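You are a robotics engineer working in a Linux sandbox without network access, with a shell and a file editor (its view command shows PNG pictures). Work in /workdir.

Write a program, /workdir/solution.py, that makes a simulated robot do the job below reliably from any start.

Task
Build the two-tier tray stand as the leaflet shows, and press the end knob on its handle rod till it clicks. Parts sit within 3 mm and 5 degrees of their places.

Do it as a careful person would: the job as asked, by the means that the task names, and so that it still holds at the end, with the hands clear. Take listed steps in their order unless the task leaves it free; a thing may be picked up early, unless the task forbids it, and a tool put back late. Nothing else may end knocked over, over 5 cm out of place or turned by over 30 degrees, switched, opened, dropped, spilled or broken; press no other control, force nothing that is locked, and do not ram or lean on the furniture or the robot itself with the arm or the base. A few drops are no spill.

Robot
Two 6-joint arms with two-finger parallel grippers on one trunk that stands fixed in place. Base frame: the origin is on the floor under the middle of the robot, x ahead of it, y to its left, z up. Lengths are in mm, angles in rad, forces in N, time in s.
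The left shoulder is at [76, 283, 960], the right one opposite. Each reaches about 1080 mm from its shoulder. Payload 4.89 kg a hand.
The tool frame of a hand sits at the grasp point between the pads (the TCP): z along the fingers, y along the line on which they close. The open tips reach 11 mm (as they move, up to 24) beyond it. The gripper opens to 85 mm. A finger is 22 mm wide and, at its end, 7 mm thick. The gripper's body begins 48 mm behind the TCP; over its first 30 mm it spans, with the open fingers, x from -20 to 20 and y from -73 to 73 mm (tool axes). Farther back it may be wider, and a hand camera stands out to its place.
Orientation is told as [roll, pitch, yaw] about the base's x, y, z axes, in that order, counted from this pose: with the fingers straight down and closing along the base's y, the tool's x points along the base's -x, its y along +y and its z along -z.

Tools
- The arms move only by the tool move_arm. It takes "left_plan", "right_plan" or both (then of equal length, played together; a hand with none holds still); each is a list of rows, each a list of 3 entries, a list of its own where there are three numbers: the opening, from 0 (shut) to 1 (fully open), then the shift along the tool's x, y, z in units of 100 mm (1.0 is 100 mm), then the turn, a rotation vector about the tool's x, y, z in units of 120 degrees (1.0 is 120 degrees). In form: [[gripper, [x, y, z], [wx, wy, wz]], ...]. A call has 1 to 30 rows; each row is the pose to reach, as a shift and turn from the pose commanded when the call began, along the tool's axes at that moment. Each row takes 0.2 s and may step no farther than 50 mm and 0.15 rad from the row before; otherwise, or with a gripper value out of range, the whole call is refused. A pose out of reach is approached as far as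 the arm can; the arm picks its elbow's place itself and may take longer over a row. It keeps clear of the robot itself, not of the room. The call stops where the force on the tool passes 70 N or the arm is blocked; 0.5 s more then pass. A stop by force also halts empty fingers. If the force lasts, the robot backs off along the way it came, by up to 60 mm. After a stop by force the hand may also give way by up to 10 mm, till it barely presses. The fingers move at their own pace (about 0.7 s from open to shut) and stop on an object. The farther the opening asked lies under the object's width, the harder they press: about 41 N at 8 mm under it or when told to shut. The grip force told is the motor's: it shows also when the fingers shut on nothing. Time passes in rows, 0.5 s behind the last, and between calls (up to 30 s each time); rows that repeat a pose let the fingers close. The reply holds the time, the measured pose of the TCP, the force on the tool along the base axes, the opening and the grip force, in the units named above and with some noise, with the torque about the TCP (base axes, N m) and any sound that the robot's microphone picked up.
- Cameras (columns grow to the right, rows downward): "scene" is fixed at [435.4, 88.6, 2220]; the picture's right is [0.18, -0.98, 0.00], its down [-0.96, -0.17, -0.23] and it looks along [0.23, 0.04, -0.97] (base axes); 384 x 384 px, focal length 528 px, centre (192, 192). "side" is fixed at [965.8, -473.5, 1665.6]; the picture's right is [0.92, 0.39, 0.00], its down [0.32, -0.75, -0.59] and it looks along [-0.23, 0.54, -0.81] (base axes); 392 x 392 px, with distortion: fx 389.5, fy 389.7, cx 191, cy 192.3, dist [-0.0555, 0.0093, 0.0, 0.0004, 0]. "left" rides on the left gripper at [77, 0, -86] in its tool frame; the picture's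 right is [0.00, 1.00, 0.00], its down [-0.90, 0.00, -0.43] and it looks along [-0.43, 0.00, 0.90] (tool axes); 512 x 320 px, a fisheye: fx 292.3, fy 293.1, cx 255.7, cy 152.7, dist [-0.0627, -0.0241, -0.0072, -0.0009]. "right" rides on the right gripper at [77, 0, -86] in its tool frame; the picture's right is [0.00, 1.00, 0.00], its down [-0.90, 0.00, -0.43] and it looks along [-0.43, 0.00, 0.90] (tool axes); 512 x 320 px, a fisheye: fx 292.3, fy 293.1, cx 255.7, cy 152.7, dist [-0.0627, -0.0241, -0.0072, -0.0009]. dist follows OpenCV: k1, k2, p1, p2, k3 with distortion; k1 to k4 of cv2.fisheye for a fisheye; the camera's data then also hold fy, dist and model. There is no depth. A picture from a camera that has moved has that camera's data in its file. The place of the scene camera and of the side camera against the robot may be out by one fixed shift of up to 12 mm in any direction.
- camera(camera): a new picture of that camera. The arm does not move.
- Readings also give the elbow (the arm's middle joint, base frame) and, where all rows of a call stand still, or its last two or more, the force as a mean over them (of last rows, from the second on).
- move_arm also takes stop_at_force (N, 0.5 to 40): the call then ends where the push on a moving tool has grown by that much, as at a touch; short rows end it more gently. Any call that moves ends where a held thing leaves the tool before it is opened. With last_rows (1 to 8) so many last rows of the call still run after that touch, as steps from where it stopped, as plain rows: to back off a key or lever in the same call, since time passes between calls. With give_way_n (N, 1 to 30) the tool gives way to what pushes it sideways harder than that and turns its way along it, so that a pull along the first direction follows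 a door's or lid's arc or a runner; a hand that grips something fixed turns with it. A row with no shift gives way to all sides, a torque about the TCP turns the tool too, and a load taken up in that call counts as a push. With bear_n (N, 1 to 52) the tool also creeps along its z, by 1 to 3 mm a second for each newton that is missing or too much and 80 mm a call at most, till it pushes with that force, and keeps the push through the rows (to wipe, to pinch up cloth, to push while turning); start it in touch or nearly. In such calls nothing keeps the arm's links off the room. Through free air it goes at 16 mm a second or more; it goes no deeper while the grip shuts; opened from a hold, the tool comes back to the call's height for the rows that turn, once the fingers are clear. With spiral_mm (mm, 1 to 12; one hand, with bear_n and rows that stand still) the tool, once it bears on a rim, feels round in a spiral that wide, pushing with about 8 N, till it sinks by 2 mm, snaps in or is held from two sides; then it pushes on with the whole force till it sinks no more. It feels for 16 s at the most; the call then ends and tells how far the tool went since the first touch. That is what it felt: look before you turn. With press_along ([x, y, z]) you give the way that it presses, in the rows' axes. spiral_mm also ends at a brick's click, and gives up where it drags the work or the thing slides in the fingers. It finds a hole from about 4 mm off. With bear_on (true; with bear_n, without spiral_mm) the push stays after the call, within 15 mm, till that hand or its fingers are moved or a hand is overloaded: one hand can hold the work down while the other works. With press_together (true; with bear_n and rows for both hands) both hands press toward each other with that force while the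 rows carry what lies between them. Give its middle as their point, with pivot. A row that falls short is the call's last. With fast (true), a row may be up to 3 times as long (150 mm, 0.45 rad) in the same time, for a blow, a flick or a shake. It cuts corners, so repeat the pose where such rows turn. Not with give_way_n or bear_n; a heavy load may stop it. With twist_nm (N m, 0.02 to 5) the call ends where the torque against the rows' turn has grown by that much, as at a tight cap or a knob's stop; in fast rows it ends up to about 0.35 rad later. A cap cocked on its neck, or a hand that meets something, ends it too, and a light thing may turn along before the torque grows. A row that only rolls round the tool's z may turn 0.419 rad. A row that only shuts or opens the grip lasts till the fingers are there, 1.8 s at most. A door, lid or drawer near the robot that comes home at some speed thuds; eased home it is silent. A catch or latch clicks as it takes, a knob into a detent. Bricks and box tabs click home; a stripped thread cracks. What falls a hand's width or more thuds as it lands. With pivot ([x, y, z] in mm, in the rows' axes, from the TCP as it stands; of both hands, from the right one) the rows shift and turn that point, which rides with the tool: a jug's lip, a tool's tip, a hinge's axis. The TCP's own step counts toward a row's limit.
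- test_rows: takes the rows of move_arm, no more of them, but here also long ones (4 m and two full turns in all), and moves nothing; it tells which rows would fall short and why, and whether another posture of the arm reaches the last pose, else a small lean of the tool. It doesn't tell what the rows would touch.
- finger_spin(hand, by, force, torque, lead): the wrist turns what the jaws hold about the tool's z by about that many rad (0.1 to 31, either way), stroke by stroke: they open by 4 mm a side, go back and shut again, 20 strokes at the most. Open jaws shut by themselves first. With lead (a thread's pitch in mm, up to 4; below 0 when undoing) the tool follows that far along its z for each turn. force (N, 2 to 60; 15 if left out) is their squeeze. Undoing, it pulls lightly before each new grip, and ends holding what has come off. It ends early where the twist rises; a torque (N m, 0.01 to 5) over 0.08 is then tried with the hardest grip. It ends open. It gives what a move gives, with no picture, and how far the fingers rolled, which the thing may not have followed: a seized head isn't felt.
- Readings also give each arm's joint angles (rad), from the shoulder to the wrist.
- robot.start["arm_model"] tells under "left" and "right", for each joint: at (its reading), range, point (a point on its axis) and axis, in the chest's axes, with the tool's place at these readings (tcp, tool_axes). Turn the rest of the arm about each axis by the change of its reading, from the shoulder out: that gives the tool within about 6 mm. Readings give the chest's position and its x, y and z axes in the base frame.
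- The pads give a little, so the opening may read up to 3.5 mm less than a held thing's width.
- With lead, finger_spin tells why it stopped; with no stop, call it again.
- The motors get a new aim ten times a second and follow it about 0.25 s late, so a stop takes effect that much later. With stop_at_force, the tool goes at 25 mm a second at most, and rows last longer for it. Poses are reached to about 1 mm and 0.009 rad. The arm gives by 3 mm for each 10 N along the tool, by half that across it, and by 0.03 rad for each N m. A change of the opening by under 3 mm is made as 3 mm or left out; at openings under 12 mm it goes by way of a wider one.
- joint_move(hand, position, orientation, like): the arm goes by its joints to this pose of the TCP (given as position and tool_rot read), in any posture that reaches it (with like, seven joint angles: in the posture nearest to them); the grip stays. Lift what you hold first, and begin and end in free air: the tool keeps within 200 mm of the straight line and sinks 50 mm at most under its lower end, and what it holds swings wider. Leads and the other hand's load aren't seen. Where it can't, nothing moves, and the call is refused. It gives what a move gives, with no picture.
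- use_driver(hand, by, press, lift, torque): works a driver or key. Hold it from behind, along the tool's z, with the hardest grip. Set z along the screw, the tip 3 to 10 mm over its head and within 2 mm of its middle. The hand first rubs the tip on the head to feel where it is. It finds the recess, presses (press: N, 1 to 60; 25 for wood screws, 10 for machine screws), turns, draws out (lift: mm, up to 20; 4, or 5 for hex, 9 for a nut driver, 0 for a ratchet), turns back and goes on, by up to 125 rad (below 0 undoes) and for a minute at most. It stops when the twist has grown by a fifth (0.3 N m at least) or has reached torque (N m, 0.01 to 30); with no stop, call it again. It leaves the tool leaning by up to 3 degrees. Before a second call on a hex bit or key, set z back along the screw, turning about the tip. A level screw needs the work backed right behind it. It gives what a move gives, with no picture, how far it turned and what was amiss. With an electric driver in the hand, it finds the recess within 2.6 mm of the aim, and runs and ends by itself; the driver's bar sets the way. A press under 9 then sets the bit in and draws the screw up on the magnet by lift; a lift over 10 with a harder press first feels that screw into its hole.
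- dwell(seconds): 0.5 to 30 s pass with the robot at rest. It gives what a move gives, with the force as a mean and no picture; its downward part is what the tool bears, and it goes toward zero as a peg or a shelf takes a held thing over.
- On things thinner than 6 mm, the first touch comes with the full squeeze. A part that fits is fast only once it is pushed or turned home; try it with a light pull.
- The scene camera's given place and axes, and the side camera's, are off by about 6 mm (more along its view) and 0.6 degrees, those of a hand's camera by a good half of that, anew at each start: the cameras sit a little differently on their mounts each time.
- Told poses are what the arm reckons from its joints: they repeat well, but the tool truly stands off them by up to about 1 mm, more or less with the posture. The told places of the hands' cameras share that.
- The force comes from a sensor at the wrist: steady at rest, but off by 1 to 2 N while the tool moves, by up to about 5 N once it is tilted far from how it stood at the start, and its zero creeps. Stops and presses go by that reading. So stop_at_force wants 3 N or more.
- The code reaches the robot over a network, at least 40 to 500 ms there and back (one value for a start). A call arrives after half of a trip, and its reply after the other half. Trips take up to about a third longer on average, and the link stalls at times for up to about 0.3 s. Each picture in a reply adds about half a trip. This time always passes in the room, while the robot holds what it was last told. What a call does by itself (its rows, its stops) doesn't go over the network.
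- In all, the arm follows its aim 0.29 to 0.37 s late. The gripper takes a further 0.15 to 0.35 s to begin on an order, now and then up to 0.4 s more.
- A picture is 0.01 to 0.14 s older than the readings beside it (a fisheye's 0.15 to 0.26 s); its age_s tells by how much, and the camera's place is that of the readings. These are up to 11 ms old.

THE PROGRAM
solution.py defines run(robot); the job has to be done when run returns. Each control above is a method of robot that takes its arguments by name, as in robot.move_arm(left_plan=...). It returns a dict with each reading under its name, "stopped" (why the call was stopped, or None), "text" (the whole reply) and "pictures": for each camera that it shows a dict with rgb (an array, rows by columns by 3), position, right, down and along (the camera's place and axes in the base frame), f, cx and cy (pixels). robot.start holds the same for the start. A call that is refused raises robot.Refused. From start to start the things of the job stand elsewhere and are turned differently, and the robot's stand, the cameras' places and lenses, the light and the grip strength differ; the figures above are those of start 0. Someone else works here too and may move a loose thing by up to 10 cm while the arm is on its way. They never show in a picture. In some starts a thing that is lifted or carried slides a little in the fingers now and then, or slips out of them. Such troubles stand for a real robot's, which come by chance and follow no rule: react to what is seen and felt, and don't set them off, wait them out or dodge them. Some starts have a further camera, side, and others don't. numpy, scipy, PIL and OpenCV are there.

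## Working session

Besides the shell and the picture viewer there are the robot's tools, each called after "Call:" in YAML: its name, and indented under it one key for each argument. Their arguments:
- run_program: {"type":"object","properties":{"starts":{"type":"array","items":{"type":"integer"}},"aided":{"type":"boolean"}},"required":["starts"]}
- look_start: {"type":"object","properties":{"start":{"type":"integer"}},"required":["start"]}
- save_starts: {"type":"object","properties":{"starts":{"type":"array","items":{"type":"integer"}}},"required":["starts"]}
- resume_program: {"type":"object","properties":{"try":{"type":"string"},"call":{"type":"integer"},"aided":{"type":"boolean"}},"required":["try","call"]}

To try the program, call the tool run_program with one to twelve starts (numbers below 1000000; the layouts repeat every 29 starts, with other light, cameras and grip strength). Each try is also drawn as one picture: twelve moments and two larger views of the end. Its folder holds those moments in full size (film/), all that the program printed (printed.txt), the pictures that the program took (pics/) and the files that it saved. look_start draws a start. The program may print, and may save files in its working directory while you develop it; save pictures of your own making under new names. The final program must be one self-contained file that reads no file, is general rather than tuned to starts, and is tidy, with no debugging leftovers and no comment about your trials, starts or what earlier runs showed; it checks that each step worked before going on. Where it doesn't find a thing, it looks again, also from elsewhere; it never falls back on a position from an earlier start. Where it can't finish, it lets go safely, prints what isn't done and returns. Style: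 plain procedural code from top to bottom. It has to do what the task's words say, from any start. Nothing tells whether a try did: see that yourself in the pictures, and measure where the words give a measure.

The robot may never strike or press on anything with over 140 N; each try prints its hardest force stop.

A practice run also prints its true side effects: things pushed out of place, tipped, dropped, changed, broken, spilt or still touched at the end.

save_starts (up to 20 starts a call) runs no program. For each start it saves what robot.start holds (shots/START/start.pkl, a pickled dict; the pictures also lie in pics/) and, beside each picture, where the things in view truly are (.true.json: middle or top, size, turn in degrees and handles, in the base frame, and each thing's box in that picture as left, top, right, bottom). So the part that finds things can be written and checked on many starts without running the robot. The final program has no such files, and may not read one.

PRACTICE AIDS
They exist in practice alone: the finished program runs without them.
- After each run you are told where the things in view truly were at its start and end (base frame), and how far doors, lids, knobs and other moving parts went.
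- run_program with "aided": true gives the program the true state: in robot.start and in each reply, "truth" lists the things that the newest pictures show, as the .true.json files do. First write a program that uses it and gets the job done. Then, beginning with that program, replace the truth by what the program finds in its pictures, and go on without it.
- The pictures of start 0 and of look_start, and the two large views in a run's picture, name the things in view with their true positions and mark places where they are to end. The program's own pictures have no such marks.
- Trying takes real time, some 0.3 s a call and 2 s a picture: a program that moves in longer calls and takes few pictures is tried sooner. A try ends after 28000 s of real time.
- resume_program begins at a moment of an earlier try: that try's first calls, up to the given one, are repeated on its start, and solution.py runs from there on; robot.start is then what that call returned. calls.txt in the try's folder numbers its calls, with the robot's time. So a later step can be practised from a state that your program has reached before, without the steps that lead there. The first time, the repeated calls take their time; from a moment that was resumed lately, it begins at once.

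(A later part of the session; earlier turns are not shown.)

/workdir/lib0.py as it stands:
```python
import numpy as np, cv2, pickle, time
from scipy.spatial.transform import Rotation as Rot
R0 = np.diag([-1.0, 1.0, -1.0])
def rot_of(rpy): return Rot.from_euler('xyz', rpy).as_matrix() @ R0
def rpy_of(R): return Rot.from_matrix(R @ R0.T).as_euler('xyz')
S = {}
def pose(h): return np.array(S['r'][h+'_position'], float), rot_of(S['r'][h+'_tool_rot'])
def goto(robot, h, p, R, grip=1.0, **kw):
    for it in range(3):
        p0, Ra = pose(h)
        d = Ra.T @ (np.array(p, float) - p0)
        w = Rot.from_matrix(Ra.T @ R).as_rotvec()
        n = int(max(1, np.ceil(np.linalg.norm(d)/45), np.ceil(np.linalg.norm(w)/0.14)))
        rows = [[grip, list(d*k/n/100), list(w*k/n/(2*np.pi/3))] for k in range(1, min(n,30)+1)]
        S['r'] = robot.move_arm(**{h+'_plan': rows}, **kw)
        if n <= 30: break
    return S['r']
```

Call:
run_program:
  starts: [0]
  aided: true

```text
start 0: the program crashed; ended at 3 s after 2 calls; force stops 0; side effects: none; picture: runs/003_start0/film.png
truly, at the start (base frame, mm): wide pine tray middle [851.0, 130.0, 758.0], turned 66.0 degrees; narrow pine tray middle [819.0, 474.0, 758.0], turned 46.0 degrees; pine upright middle [795.0, -192.0, 761.0], turned 146.0 degrees; pine upright middle [745.0, -267.0, 761.0], turned 146.0 degrees; handle rod middle [681.0, 159.0, 764.0], turned -180.0 degrees; end knob middle [631.0, 56.0, 751.0], turned 78.0 degrees; batten rest middle [776.0, -233.0, 748.0], turned -124.0 degrees; rod rest middle [680.0, 165.0, 752.0], turned -90.0 degrees
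truly, at the end (base frame, mm): wide pine tray middle [851.0, 130.0, 758.0], turned 66.0 degrees; narrow pine tray middle [819.0, 474.0, 758.0], turned 46.0 degrees; pine upright middle [795.0, -192.0, 761.0], turned 146.0 degrees; pine upright middle [745.0, -267.0, 761.0], turned 146.0 degrees; handle rod middle [681.0, 159.0, 764.0], turned -180.0 degrees; end knob middle [631.0, 56.0, 751.0], turned 78.0 degrees; leaflet middle [1145.0, 223.0, 873.0], turned -82.0 degrees; rod rest middle [680.0, 165.0, 752.0], turned -90.0 degrees; batten rest middle [776.0, -233.0, 748.0], turned -124.0 degrees
time_s: 2.8
left_position: [950.3, 200.3, 999.6]
left_tool_rot: [-0.002, -0.494, 0.004]
left_wrist_force: [0.1, -0.8, -2.3]
left_torque: [0.09, -0.18, 0.06]
left_opening: 85.0
left_grip_force: 0.1
left_joint angles: [0.108, 0.857, 0.0, 0.901, 2.25, 1.621, 0.099]
left_elbow: [379.0, 378.1, 1238.0]
right_position: [572.7, -192.4, 1066.7]
right_tool_rot: [0.0, 0.0, 0.0]
right_wrist_force: [0.4, 0.3, -0.5]
right_torque: [-0.04, 0.05, -0.01]
right_opening: 85.0
right_grip_force: 0.0
right_joint angles: [0.176, 0.14, 0.0, 1.616, 1.756, 1.571, 0.176]
right_elbow: [117.1, -402.9, 1381.1]
left joints allow a turn about the tool's z of: [3.142, -2.967]
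chest position: [0.1, 0.1, 960.0]
chest axes: [[1.0, -0.0001, -0.0001], [0.0001, 1.0, 0.0], [0.0001, 0.0, 1.0]] []
Traceback (most recent call last):
  File "solution.py", line 28, in run
    snap(h)
    ~~~~^^^
  File "solution.py", line 22, in snap
    r = robot.camera(camera=h); pics.append((r['pictures'][h], r[h+'_position'], r[h+'_tool_rot']))
                                                               ~^^^^^^^^^^^^^^^
KeyError: 'left_position'
```

```bash
cd /workdir; sed -i "s/pics.append((r\['pictures'\]\[h\], r\[h+'_position'\], r\[h+'_tool_rot'\]))/pics.append((r['pictures'][h], S['r'][h+'_position'], S['r'][h+'_tool_rot'])); print(list(r))/" solution.py; ls -R runs
```

```text
runs:
003_start0

runs/003_start0:
calls.txt
film
film.png
pics
printed.txt
solution.py

runs/003_start0/film:
00_0s.png
01_0s.png
02_0s.png
03_0s.png
04_0s.png
05_0s.png
06_3s.png
07_3s.png
08_3s.png
09_3s.png
10_3s.png
11_3s.png

runs/003_start0/pics:
000_left.json
000_left.png
000_right.json
000_right.png
000_scene.json
000_scene.png
000_side.json
000_side.png
002_left.json
002_left.png
```

Call:
run_program:
  starts: [0]
  aided: true

```text
start 0: the program ran to its end; ended at 36 s after 33 calls; force stops 0; side effects: none; picture: runs/004_start0/film.png
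truly, at the start (base frame, mm): wide pine tray middle [851.0, 130.0, 758.0], turned 66.0 degrees; narrow pine tray middle [819.0, 474.0, 758.0], turned 46.0 degrees; pine upright middle [795.0, -192.0, 761.0], turned 146.0 degrees; pine upright middle [745.0, -267.0, 761.0], turned 146.0 degrees; handle rod middle [681.0, 159.0, 764.0], turned -180.0 degrees; end knob middle [631.0, 56.0, 751.0], turned 78.0 degrees; batten rest middle [776.0, -233.0, 748.0], turned -124.0 degrees; rod rest middle [680.0, 165.0, 752.0], turned -90.0 degrees
truly, at the end (base frame, mm): wide pine tray middle [851.0, 130.0, 758.0], turned 66.0 degrees; narrow pine tray middle [819.0, 474.0, 758.0], turned 46.0 degrees; pine upright middle [795.0, -192.0, 761.0], turned 146.0 degrees; pine upright middle [745.0, -267.0, 761.0], turned 146.0 degrees; handle rod middle [681.0, 159.0, 764.0], turned -180.0 degrees; end knob middle [631.0, 56.0, 751.0], turned 78.0 degrees; rod rest middle [680.0, 165.0, 752.0], turned -90.0 degrees; batten rest middle [776.0, -233.0, 748.0], turned -124.0 degrees
'taken', 'truth', 'pictures']
taken
time_s: 30.4
left_position: [599.6, 400.7, 1049.0]
left_tool_rot: [0.002, -0.004, 0.0]
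left_wrist_force: [0.5, 1.1, 0.2]
left_torque: [-0.17, 0.09, 0.02]
left_opening: 85.0
left_grip_force: 0.1
left_joint angles: [-0.215, 0.098, 0.0, 1.71, 1.812, 1.571, -0.215]
left_elbow: [101.9, 422.1, 1383.1]
right_position: [750.3, -189.9, 820.5]
right_tool_rot: [0.002, 0.002, -0.6]
right_wrist_force: [0.0, -0.5, 0.0]
right_torque: [0.09, -0.01, 0.01]
right_opening: 85.0
right_grip_force: 0.1
right_joint angles: [0.136, 0.737, 0.0, 1.408, 2.145, 1.569, 0.737]
right_elbow: [341.9, -374.0, 1275.0]
right joints allow a turn about the tool's z of: [2.269, -3.665]
chest position: [-0.1, 0.1, 960.0]
chest axes: [[1.0, 0.0, -0.0001], [0.0, 1.0, 0.0], [0.0001, 0.0, 1.0]] []
['stopped', 'text', 'taken', 'truth', 'pictures']
taken
time_s: 32.3
left_position: [599.7, 400.8, 1049.0]
left_tool_rot: [0.002, -0.004, 0.0]
left_wrist_force: [0.7, 1.1, 0.2]
left_torque: [-0.17, 0.12, 0.0]
left_opening: 85.0
left_grip_force: 0.0
left_joint angles: [-0.215, 0.098, 0.0, 1.71, 1.812, 1.573, -0.215]
left_elbow: [101.9, 422.1, 1383.1]
right_position: [650.4, 56.2, 818.7]
right_tool_rot: [-0.007, 0.001, -0.002]
right_wrist_force: [-0.5, -1.4, -0.4]
right_torque: [0.23, -0.09, 0.01]
right_opening: 85.0
right_grip_force: 0.1
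right_joint angles: [0.503, 0.806, 0.0, 1.279, 2.08, 1.576, 0.504]
right_elbow: [324.9, -266.0, 1254.0]
right joints allow a turn about the tool's z of: [2.443, -3.491]
chest position: [-0.1, 0.1, 960.0]
chest axes: [[1.0, 0.0001, -0.0001], [-0.0001, 1.0, 0.0], [0.0001, 0.0, 1.0]] []
['stopped', 'text', 'taken', 'truth', 'pictures']
taken
time_s: 35.5
left_position: [599.7, 400.6, 1049.1]
left_tool_rot: [0.002, -0.004, 0.0]
left_wrist_force: [0.5, 0.8, -0.2]
left_torque: [-0.12, 0.07, 0.01]
left_opening: 85.0
left_grip_force: 0.2
left_joint angles: [-0.215, 0.098, 0.0, 1.71, 1.812, 1.571, -0.215]
left_elbow: [101.9, 422.1, 1383.1]
right_position: [690.3, -0.5, 810.9]
right_tool_rot: [0.002, -0.002, 1.573]
right_wrist_force: [-0.4, 0.2, -1.1]
right_torque: [-0.01, -0.07, 0.0]
right_opening: 85.0
right_grip_force: 0.1
right_joint angles: [0.408, 0.812, 0.0, 1.293, 2.105, 1.569, -1.164]
right_elbow: [340.2, -291.0, 1252.9]
right joints allow a turn about the tool's z of: [4.189, -1.745]
chest position: [-0.1, 0.1, 960.0]
chest axes: [[1.0, 0.0, 0.0], [0.0, 1.0, 0.0], [0.0, 0.0, 1.0]] []
['stopped', 'text', 'taken', 'truth', 'pictures']
taken
```

```bash
cd /workdir; ls runs/004_start0 runs/004_start0/pics; python3 - <<'EOF'
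import pickle,cv2,numpy as np
P=pickle.load(open('runs/004_start0/pics.pkl','rb'))
ims=[cv2.resize(p[0]['rgb'][:,:,::-1],None,fx=2,fy=2,interpolation=cv2.INTER_CUBIC) for p in P]
cv2.imwrite('v/a.png',np.vstack([np.hstack(ims[i:i+2]) for i in (0,2,4)]))
cv2.imwrite('v/b.png',np.vstack([np.hstack(ims[i:i+2]) for i in (6,8,10)]))
cv2.imwrite('v/c.png',np.vstack([np.hstack(ims[i:i+2]) for i in (12,14)]))
EOF
```

```text
runs/004_start0:
calls.txt
film
film.png
pics
pics.pkl
printed.txt
solution.py

runs/004_start0/pics:
000_left.json
000_left.png
000_right.json
000_right.png
000_scene.json
000_scene.png
000_side.json
000_side.png
002_left.json
002_left.png
004_left.json
004_left.png
007_left.json
007_left.png
009_left.json
009_left.png
011_left.json
011_left.png
014_left.json
014_left.png
016_left.json
016_left.png
018_left.json
018_left.png
021_left.json
021_left.png
023_left.json
023_left.png
025_left.json
025_left.png
029_right.json
029_right.png
031_right.json
031_right.png
033_right.json
033_right.png
036_right.json
036_right.png
038_right.json
038_right.png
```

View /workdir/v/a.png

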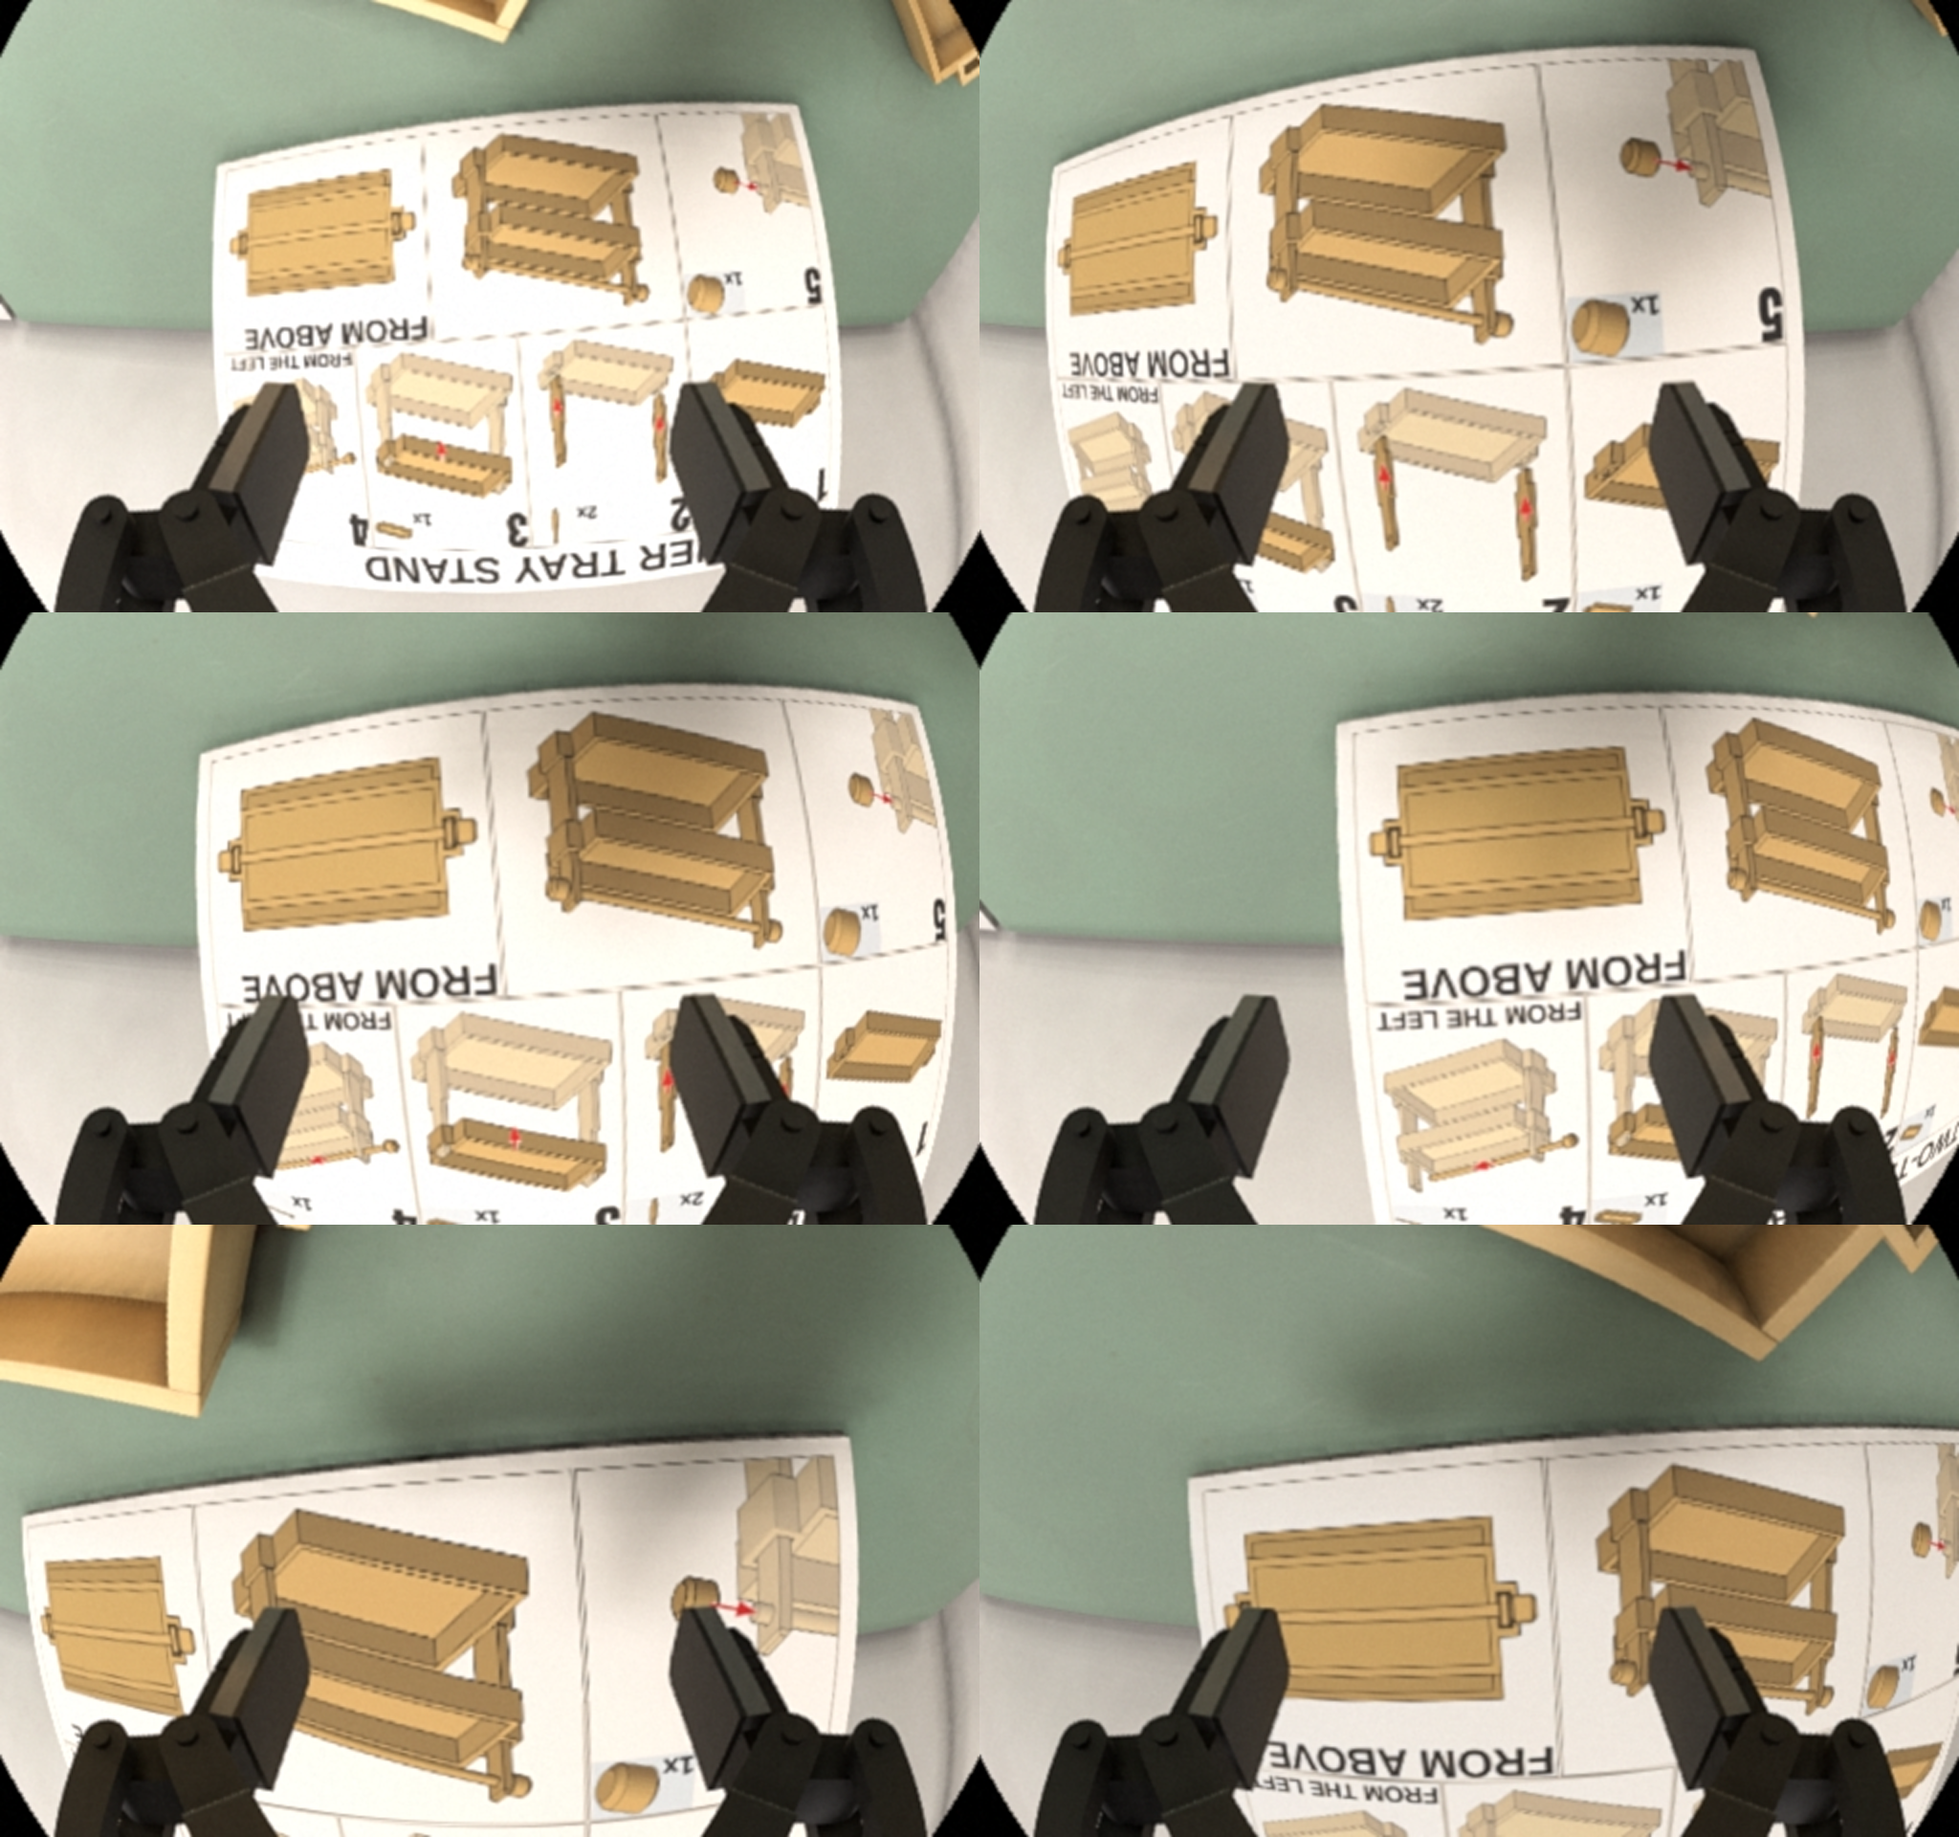

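```bash
cd /workdir; python3 - <<'EOF'
import pickle,cv2,numpy as np
P=pickle.load(open('runs/004_start0/pics.pkl','rb'))
ims=[p[0]['rgb'][:,:,::-1] for p in P][6:]
ims+= [ims[0]*0]*2
cv2.imwrite('v/b.png',np.vstack([np.hstack(ims[i:i+3]) for i in (0,3,6,9)]))
EOF
```

```text
(no output)
```

View /workdir/v/b.png

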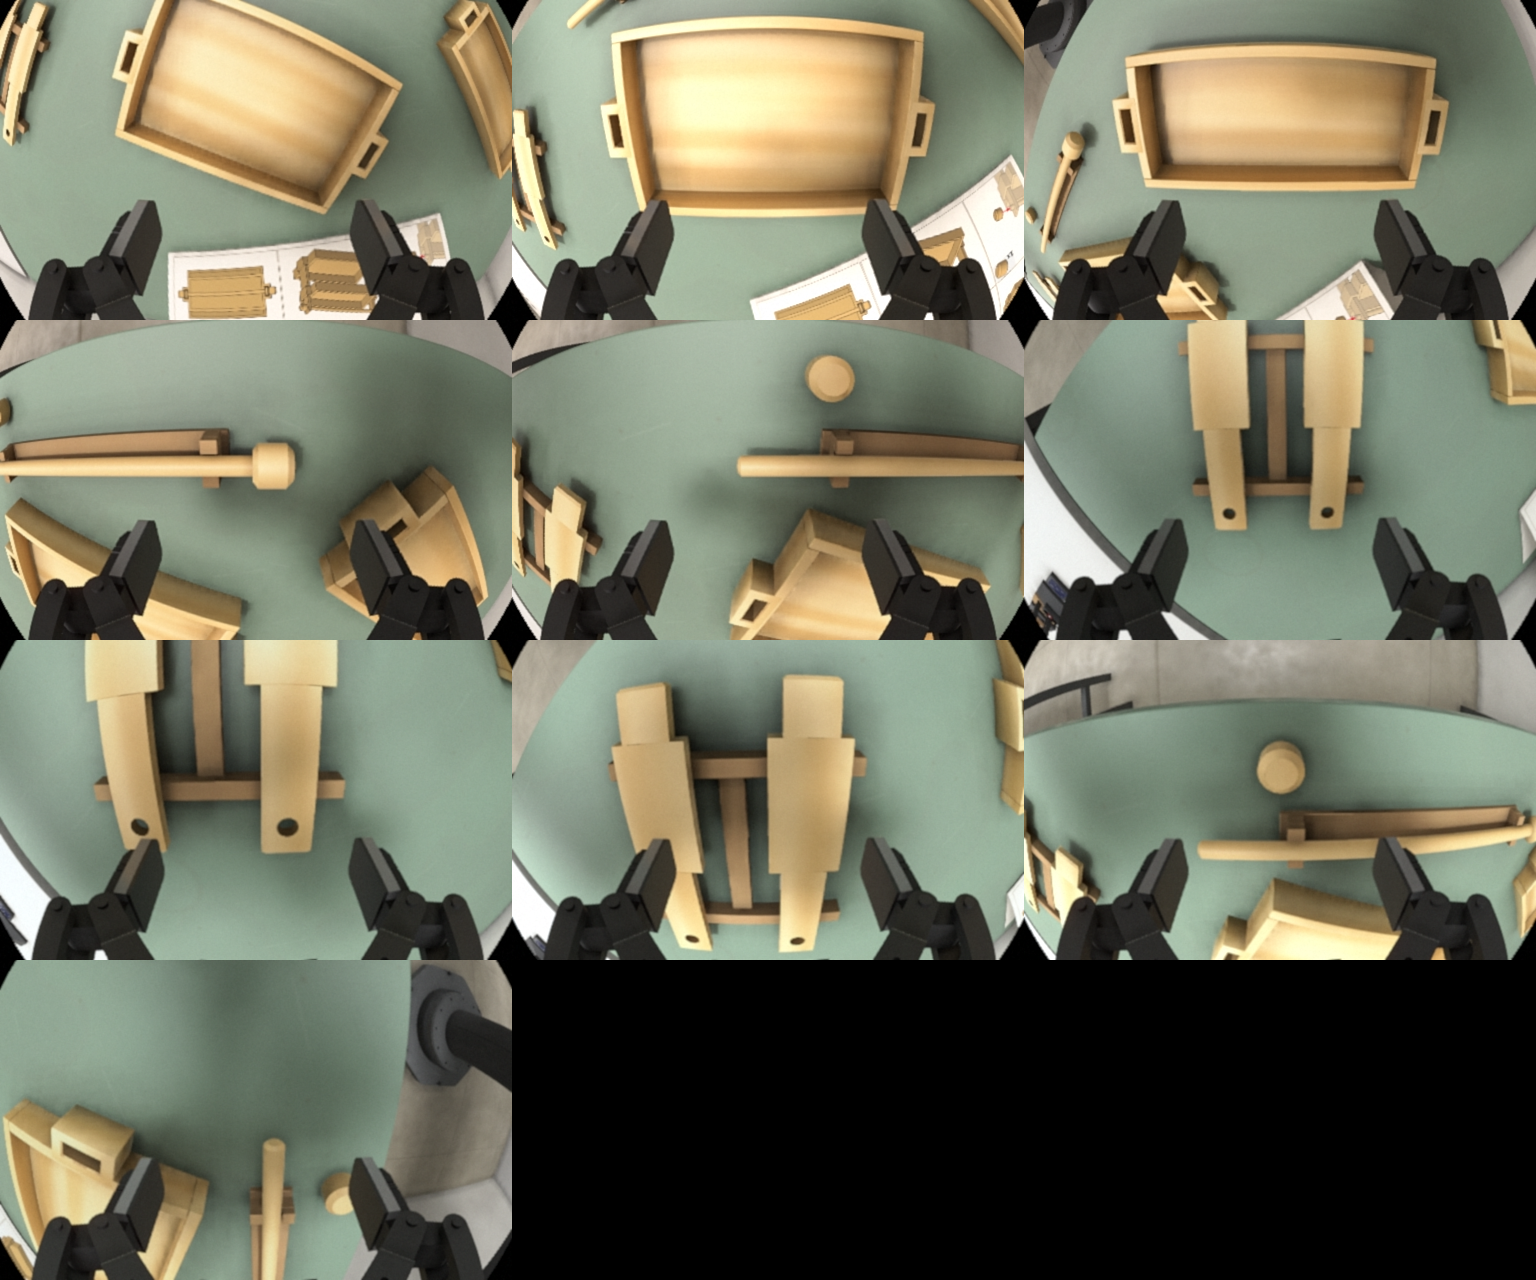

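```bash
cd /workdir; cat > tools.py <<'EOF'
import numpy as np, cv2, pickle, json
def project(pic, P):
    P = np.asarray(P, float)
    d = P - pic['position']
    x, y, z = d @ pic['right'], d @ pic['down'], d @ pic['along']
    k = pic.get('dist'); fy = pic.get('fy', pic['f'])
    if pic.get('model') == 'fisheye':
        r = np.hypot(x, y) + 1e-9
        t = np.minimum(np.arctan2(r, z),1.35); t2 = t*t
        s = t*(1+t2*(k[0]+t2*(k[1]+t2*(k[2]+t2*k[3]))))/r
        a, b = x*s, y*s
    else:
        a, b = x/z, y/z
        if k is not None:
            r2 = a*a+b*b; s = 1+r2*(k[0]+r2*(k[1]+r2*k[4]))
            a, b = a*s+2*k[2]*a*b+k[3]*(r2+2*a*a), b*s+k[2]*(r2+2*b*b)+2*k[3]*a*b
    return np.stack([pic['f']*a+pic['cx'], fy*b+pic['cy']], -1)
def rectify(pic, c, ex, ey, w, h, res, grid=0):
    u = np.arange(-w/2, w/2+1e-6, res); v = np.arange(-h/2, h/2+1e-6, res)
    P = np.array(c,float)+u[None,:,None]*np.array(ex,float)+v[:,None,None]*np.array(ey,float)
    uv = project(pic, P).astype(np.float32)
    im = cv2.remap(np.ascontiguousarray(pic['rgb'][:,:,::-1]), uv[...,0], uv[...,1], cv2.INTER_CUBIC)
    if grid:
        for g in np.arange(-400,401,grid):
            x=int(round((g+w/2)/res)); y=int(round((g+h/2)/res))
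            if 0<=x<im.shape[1]:
                im[::4,x]=(255,0,0)
                if g%(2*grid)==0: cv2.putText(im,'%d'%g,(x+1,10),0,0.35,(0,0,255),1)
            if 0<=y<im.shape[0]:
                im[y,::4]=(255,0,0)
                if g%(2*grid)==0: cv2.putText(im,'%d'%g,(0,y-1),0,0.35,(0,0,255),1)
    return im
def load(path):
    p=json.load(open(path+'.json'))
    p={k:(np.array(v) if isinstance(v,list) else v) for k,v in p.items()}
    p['rgb']=cv2.imread(path+'.png')[:,:,::-1].copy()
    return p
def stack(ims,cols):
    H=max(i.shape[0] for i in ims);W=max(i.shape[1] for i in ims)
    ims=[np.pad(i,((0,H-i.shape[0]),(0,W-i.shape[1]),(0,0))) for i in ims]
    while len(ims)%cols: ims.append(ims[0]*0)
    return np.vstack([np.hstack(ims[i:i+cols]) for i in range(0,len(ims),cols)])
def ax(deg): a=np.radians(deg); return np.array([np.cos(a),np.sin(a),0]),np.array([np.sin(a),-np.cos(a),0])
EOF
python3 - <<'EOF'
from tools import *
P=[p[0] for p in pickle.load(open('runs/004_start0/pics.pkl','rb'))]
ims=[rectify(P[7],[851,130,776],*ax(66),320,190,0.25,10),
rectify(P[8],[819,474,776],*ax(46),320,140,0.25,10)]
cv2.imwrite('v/a.png',np.vstack(ims))
ims=[rectify(P[13],[795,-192,766],*ax(146),250,70,0.2,10),rectify(P[12],[795,-192,766],*ax(146),250,70,0.2,10),
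rectify(P[9],[681,229,764],*ax(90),250,60,0.2,10),rectify(P[10],[681,89,764],*ax(90),250,60,0.2,10)]
cv2.imwrite('v/b.png',np.vstack(ims))
EOF
```

```text
(no output)
```

View /workdir/v/a.png

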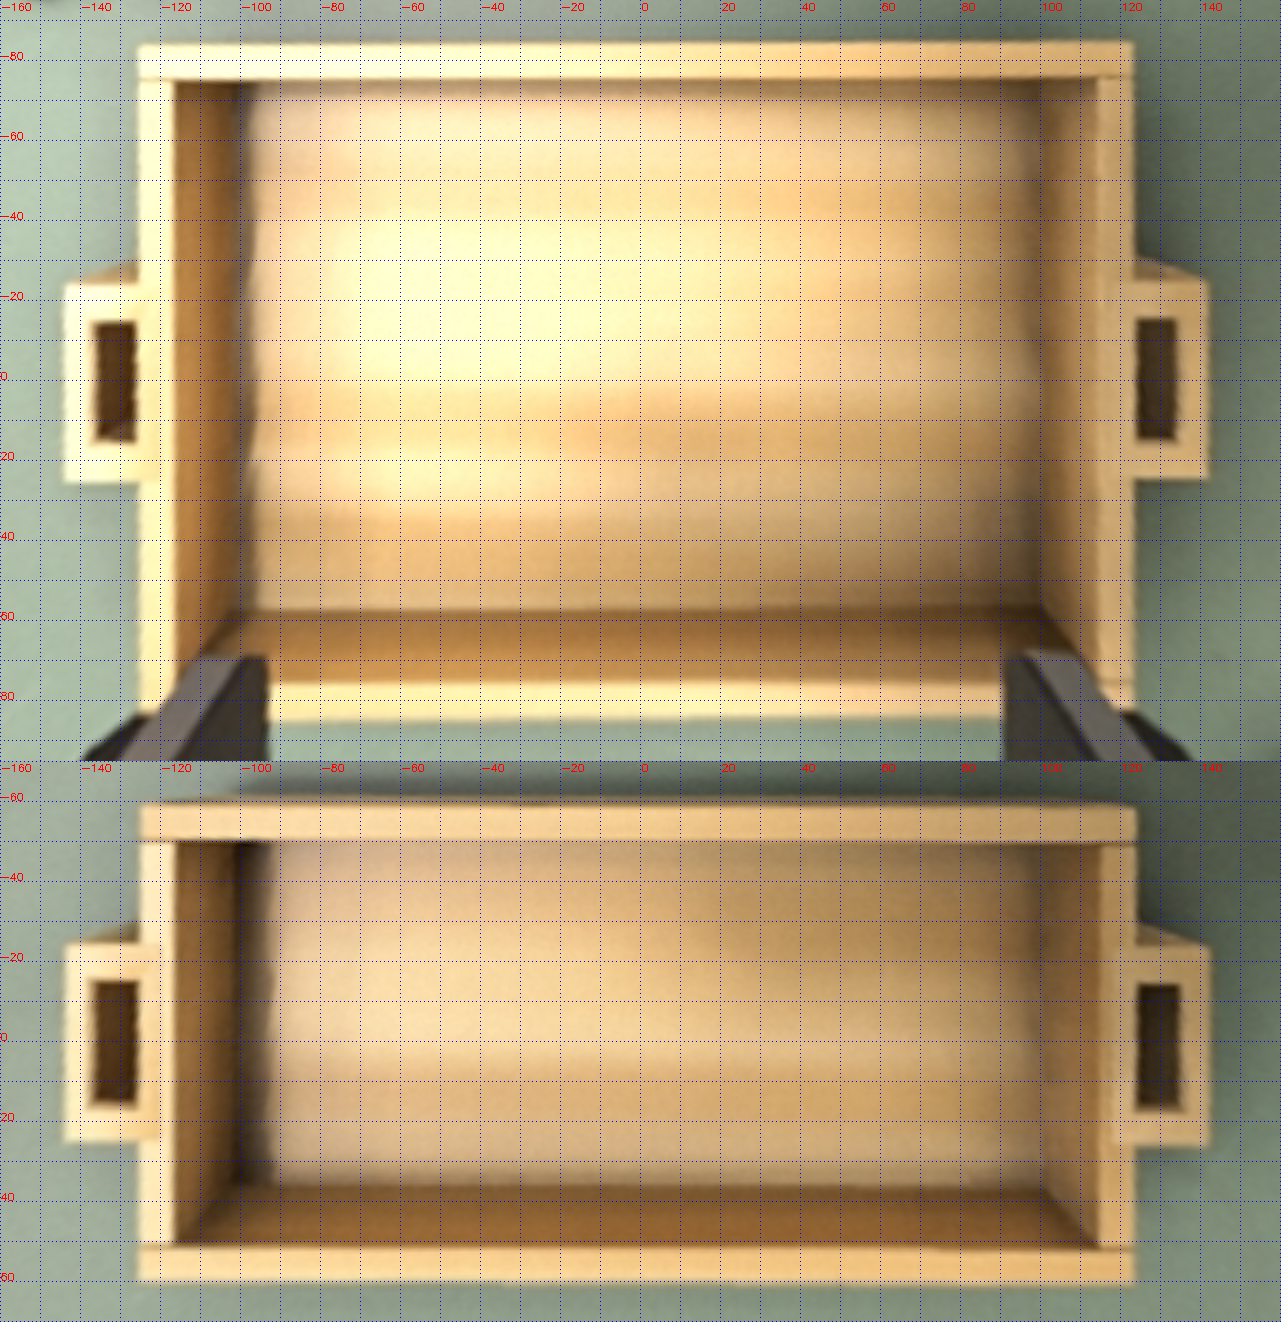

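View /workdir/v/b.png

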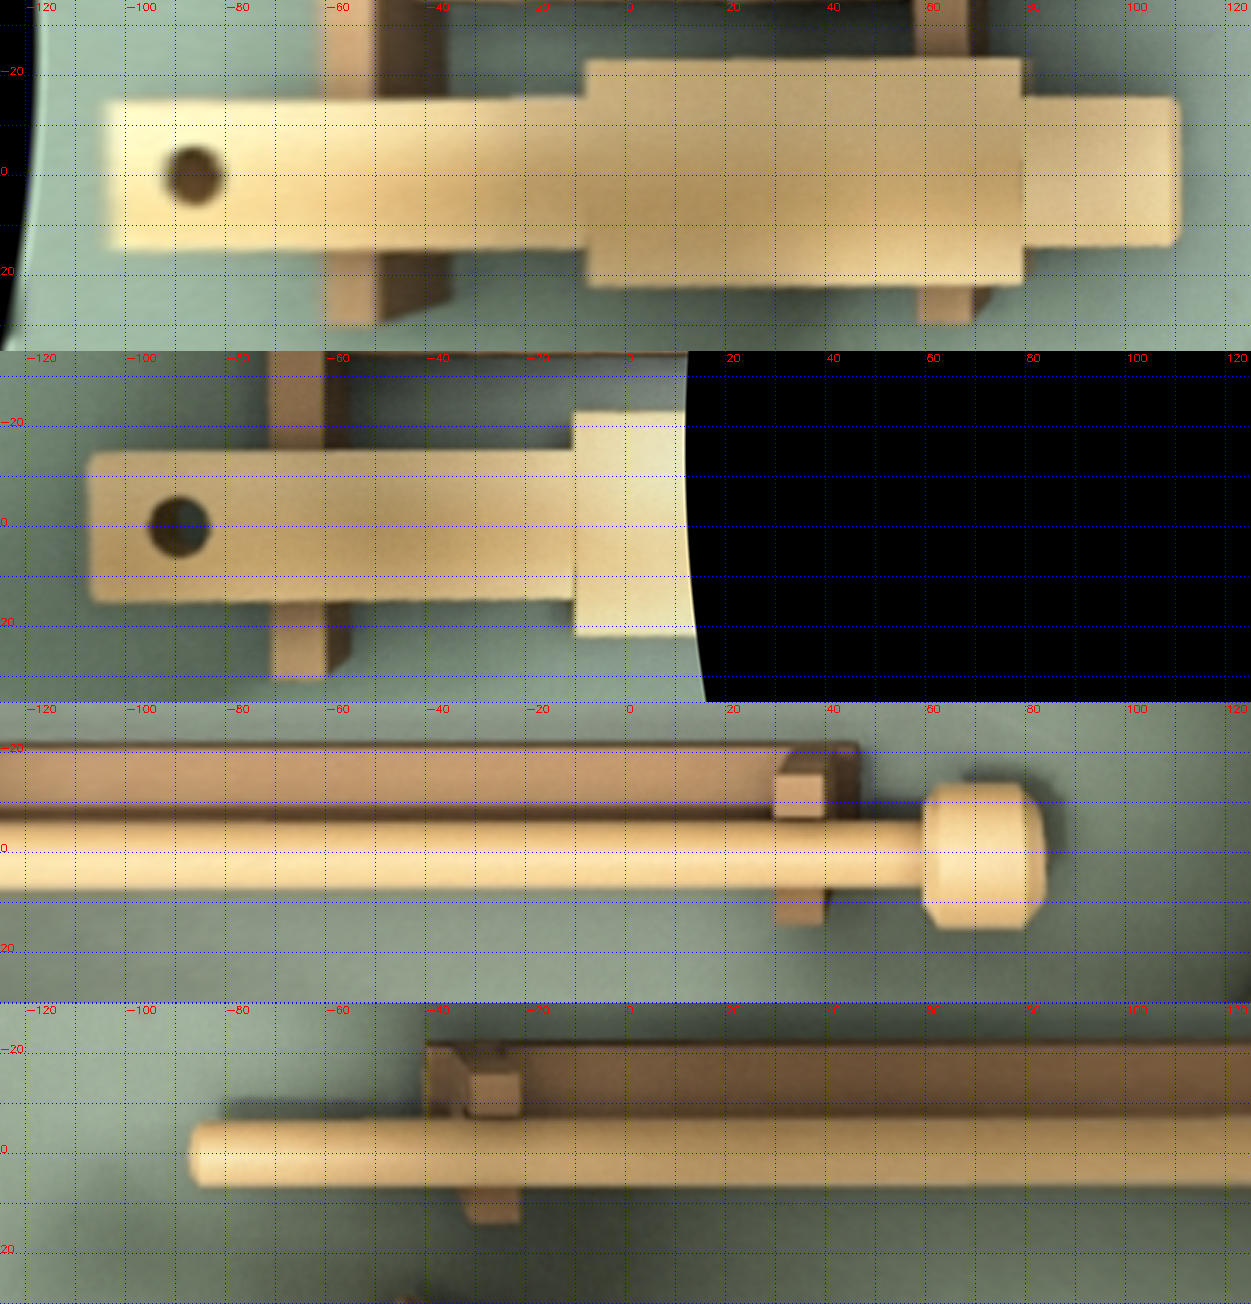

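```bash
cd /workdir; cat lib0.py > solution.py; cat >> solution.py <<'EOF'
def run(robot):
    S['r'] = robot.start
    h='left'
    P=np.array([800,200,950.]); R=rot_of([0,-0.8,0])
    def show(tag):
        p,Ra=pose(h); r=S['r']
        print(tag, 't',r['time_s'], (p-P).round(2), (Rot.from_matrix(Ra@R.T).as_rotvec()*1000).round(1), r[h+'_wrist_force'], r[h+'_opening'], r['stopped'])
    def rel(d,w=(0,0,0),n=1,still=0,g=1.0):
        d=R.T@np.array(d,float); w=R.T@np.array(w,float)
        rows=[[g,list(d*k/n/100),list(w*k/n/(2*np.pi/3))] for k in range(1,n+1)]
        S['r']=robot.move_arm(left_plan=rows+[rows[-1]]*still)
    goto(robot,h,P,R); show('goto'); print(list(S['r']))
    for i in range(3): S['r']=robot.dwell(seconds=0.5); show('dwell')
    for i in range(3): rel([0,0,0]); show('zero')
    for a in range(3):
        for s in (1,1,1,1,-1,-1,-1,-1):
            d=np.zeros(3); d[a]=0.4*s; rel(d); show('step %s'%d)
    for a in range(3):
        for s in (1,1,1,-1,-1,-1):
            d=np.zeros(3); d[a]=0.003*s; rel([0,0,0],d); show('turn %s'%d)
    for i in range(3):
        rel([0,0,40],n=4); show('up'); rel([0,0,-40],n=4); show('down')
    for i in range(10):
        rel([0,0,-4],n=4); show('slow down')
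    for i in range(4):
        rel([0,-50,0],n=10); show('side')
    for i in range(4):
        rel([0,50,0],n=10); show('side')
    for g in (0.6,0.3,0.0):
        rel([0,0,0],g=g); show('grip %s'%g); robot.camera(camera='left')
    robot.camera(camera='scene'); robot.camera(camera='side')
    print(robot.test_rows(left_plan=[[1,[0,0,5],[0,0,0]]]))
EOF
```

```text
(no output)
```

Call:
run_program:
  starts: [0]
  aided: true

```text
start 0: the program ran to its end; ended at 94 s after 82 calls; force stops 0; side effects: none; picture: runs/005_start0/film.png
truly, at the start (base frame, mm): wide pine tray middle [851.0, 130.0, 758.0], turned 66.0 degrees; narrow pine tray middle [819.0, 474.0, 758.0], turned 46.0 degrees; pine upright middle [795.0, -192.0, 761.0], turned 146.0 degrees; pine upright middle [745.0, -267.0, 761.0], turned 146.0 degrees; handle rod middle [681.0, 159.0, 764.0], turned -180.0 degrees; end knob middle [631.0, 56.0, 751.0], turned 78.0 degrees; batten rest middle [776.0, -233.0, 748.0], turned -124.0 degrees; rod rest middle [680.0, 165.0, 752.0], turned -90.0 degrees
truly, at the end (base frame, mm): wide pine tray middle [851.0, 130.0, 758.0], turned 66.0 degrees; narrow pine tray middle [819.0, 474.0, 758.0], turned 46.0 degrees; pine upright middle [795.0, -192.0, 761.0], turned 146.0 degrees; pine upright middle [745.0, -267.0, 761.0], turned 146.0 degrees; handle rod middle [681.0, 159.0, 764.0], turned -180.0 degrees; end knob middle [631.0, 56.0, 751.0], turned 78.0 degrees; rod rest middle [680.0, 165.0, 752.0], turned -90.0 degrees; leaflet middle [1145.0, 223.0, 873.0], turned -82.0 degrees; batten rest middle [776.0, -233.0, 748.0], turned -124.0 degrees
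, -2.6] 85.0 None
side t 73.8 [  0.4 -99.6 -40.2] [-3.5  3.   3.4] [1.8, -1.8, -2.3] 85.0 None
side t 76.5 [   0.4 -150.3  -40.1] [-3.5  3.   3.4] [1.0, -1.0, -2.6] 85.0 None
side t 79.1 [ 1.000e-01 -2.002e+02 -3.980e+01] [-3.5  3.   3.4] [2.0, -1.0, -2.0] 85.0 None
side t 81.8 [   0.2 -149.7  -40. ] [-3.5  3.   3.4] [1.8, -1.9, -2.8] 85.0 None
side t 84.4 [  0.3 -99.5 -40.5] [-3.5  3.   3.4] [1.3, -2.2, -2.3] 85.0 None
side t 87.1 [  0.2 -49.7 -39.7] [-4.9  3.   2. ] [1.2, -2.2, -2.9] 85.0 None
side t 89.7 [  0.    0.3 -39.8] [-4.9  3.   2. ] [1.3, -1.7, -2.6] 85.0 None
grip 0.6 t 91.2 [  0.    0.4 -39.8] [-3.5  2.   3.4] [1.2, -2.0, -2.5] 51.1 None
grip 0.3 t 92.7 [  0.    0.4 -39.8] [-3.5  2.   3.4] [0.9, -2.0, -2.5] 25.2 None
grip 0.0 t 94.0 [  0.    0.4 -39.8] [-3.5  2.   3.4] [1.4, -2.1, -2.6] 0.0 None
{'stopped': None, 'text': 'left hand would fall short: row 1 (row 1: joint 3 at its end (1 is at the shoulder); short by 119.0 mm and 0.0 rad; no clear posture reaches the last pose from here)', 'left hand would fall short': 'row 1 (row 1: joint 3 at its end (1 is at the shoulder); short by 119.0 mm and 0.0 rad; no clear posture reaches the last pose from here)', 'truth': [{'name': 'wide pine tray', 'centre': [851.0, 130.0, 758.0], 'size': [287.0, 170.0, 36.0], 'yaw': 66.0, 'tilt': 0, 'foot_top_z': [740.0, 776.0]}, {'name': 'narrow pine tray', 'centre': [819.0, 474.0, 758.0], 'size': [287.0, 120.0, 36.0], 'yaw': 46.0, 'tilt': 0, 'foot_top_z': [740.0, 776.0]}, {'name': 'pine upright', 'centre': [795.0, -192.0, 761.0], 'size': [10.0, 46.0, 221.0], 'yaw': 146.0, 'tilt': 90, 'foot_top_z': [756.0, 766.0]}, {'name': 'pine upright', 'centre': [745.0, -267.0, 761.0], 'size': [10.0, 46.0, 221.0], 'yaw': 146.0, 'tilt': 90, 'foot_top_z': [756.0, 766.0]}, {'name': 'handle rod',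 'centre': [681.0, 159.0, 764.0], 'size': [26.0, 26.0, 309.0], 'yaw': -180.0, 'tilt': 90, 'foot_top_z': [750.0, 778.0]}, {'name': 'end knob', 'centre': [631.0, 56.0, 751.0], 'size': [26.0, 26.0, 23.0], 'yaw': 78.0, 'tilt': 0, 'foot_top_z': [740.0, 763.0]}, {'name': 'rod rest', 'centre': [680.0, 165.0, 752.0], 'size': [220.0, 30.0, 24.0], 'yaw': -90.0, 'tilt': 0, 'foot_top_z': [740.0, 764.0]}, {'name': 'leaflet', 'centre': [1145.0, 223.0, 873.0], 'size': [420.0, 193.0, 265.0], 'yaw': -82.0, 'tilt': 0, 'foot_top_z': [740.0, 1005.0]}, {'name': 'batten rest', 'centre': [776.0, -233.0, 748.0], 'size': [160.0, 142.0, 16.0], 'yaw': -124.0, 'tilt': 0, 'foot_top_z': [740.0, 756.0]}], 'pictures': {}}
```

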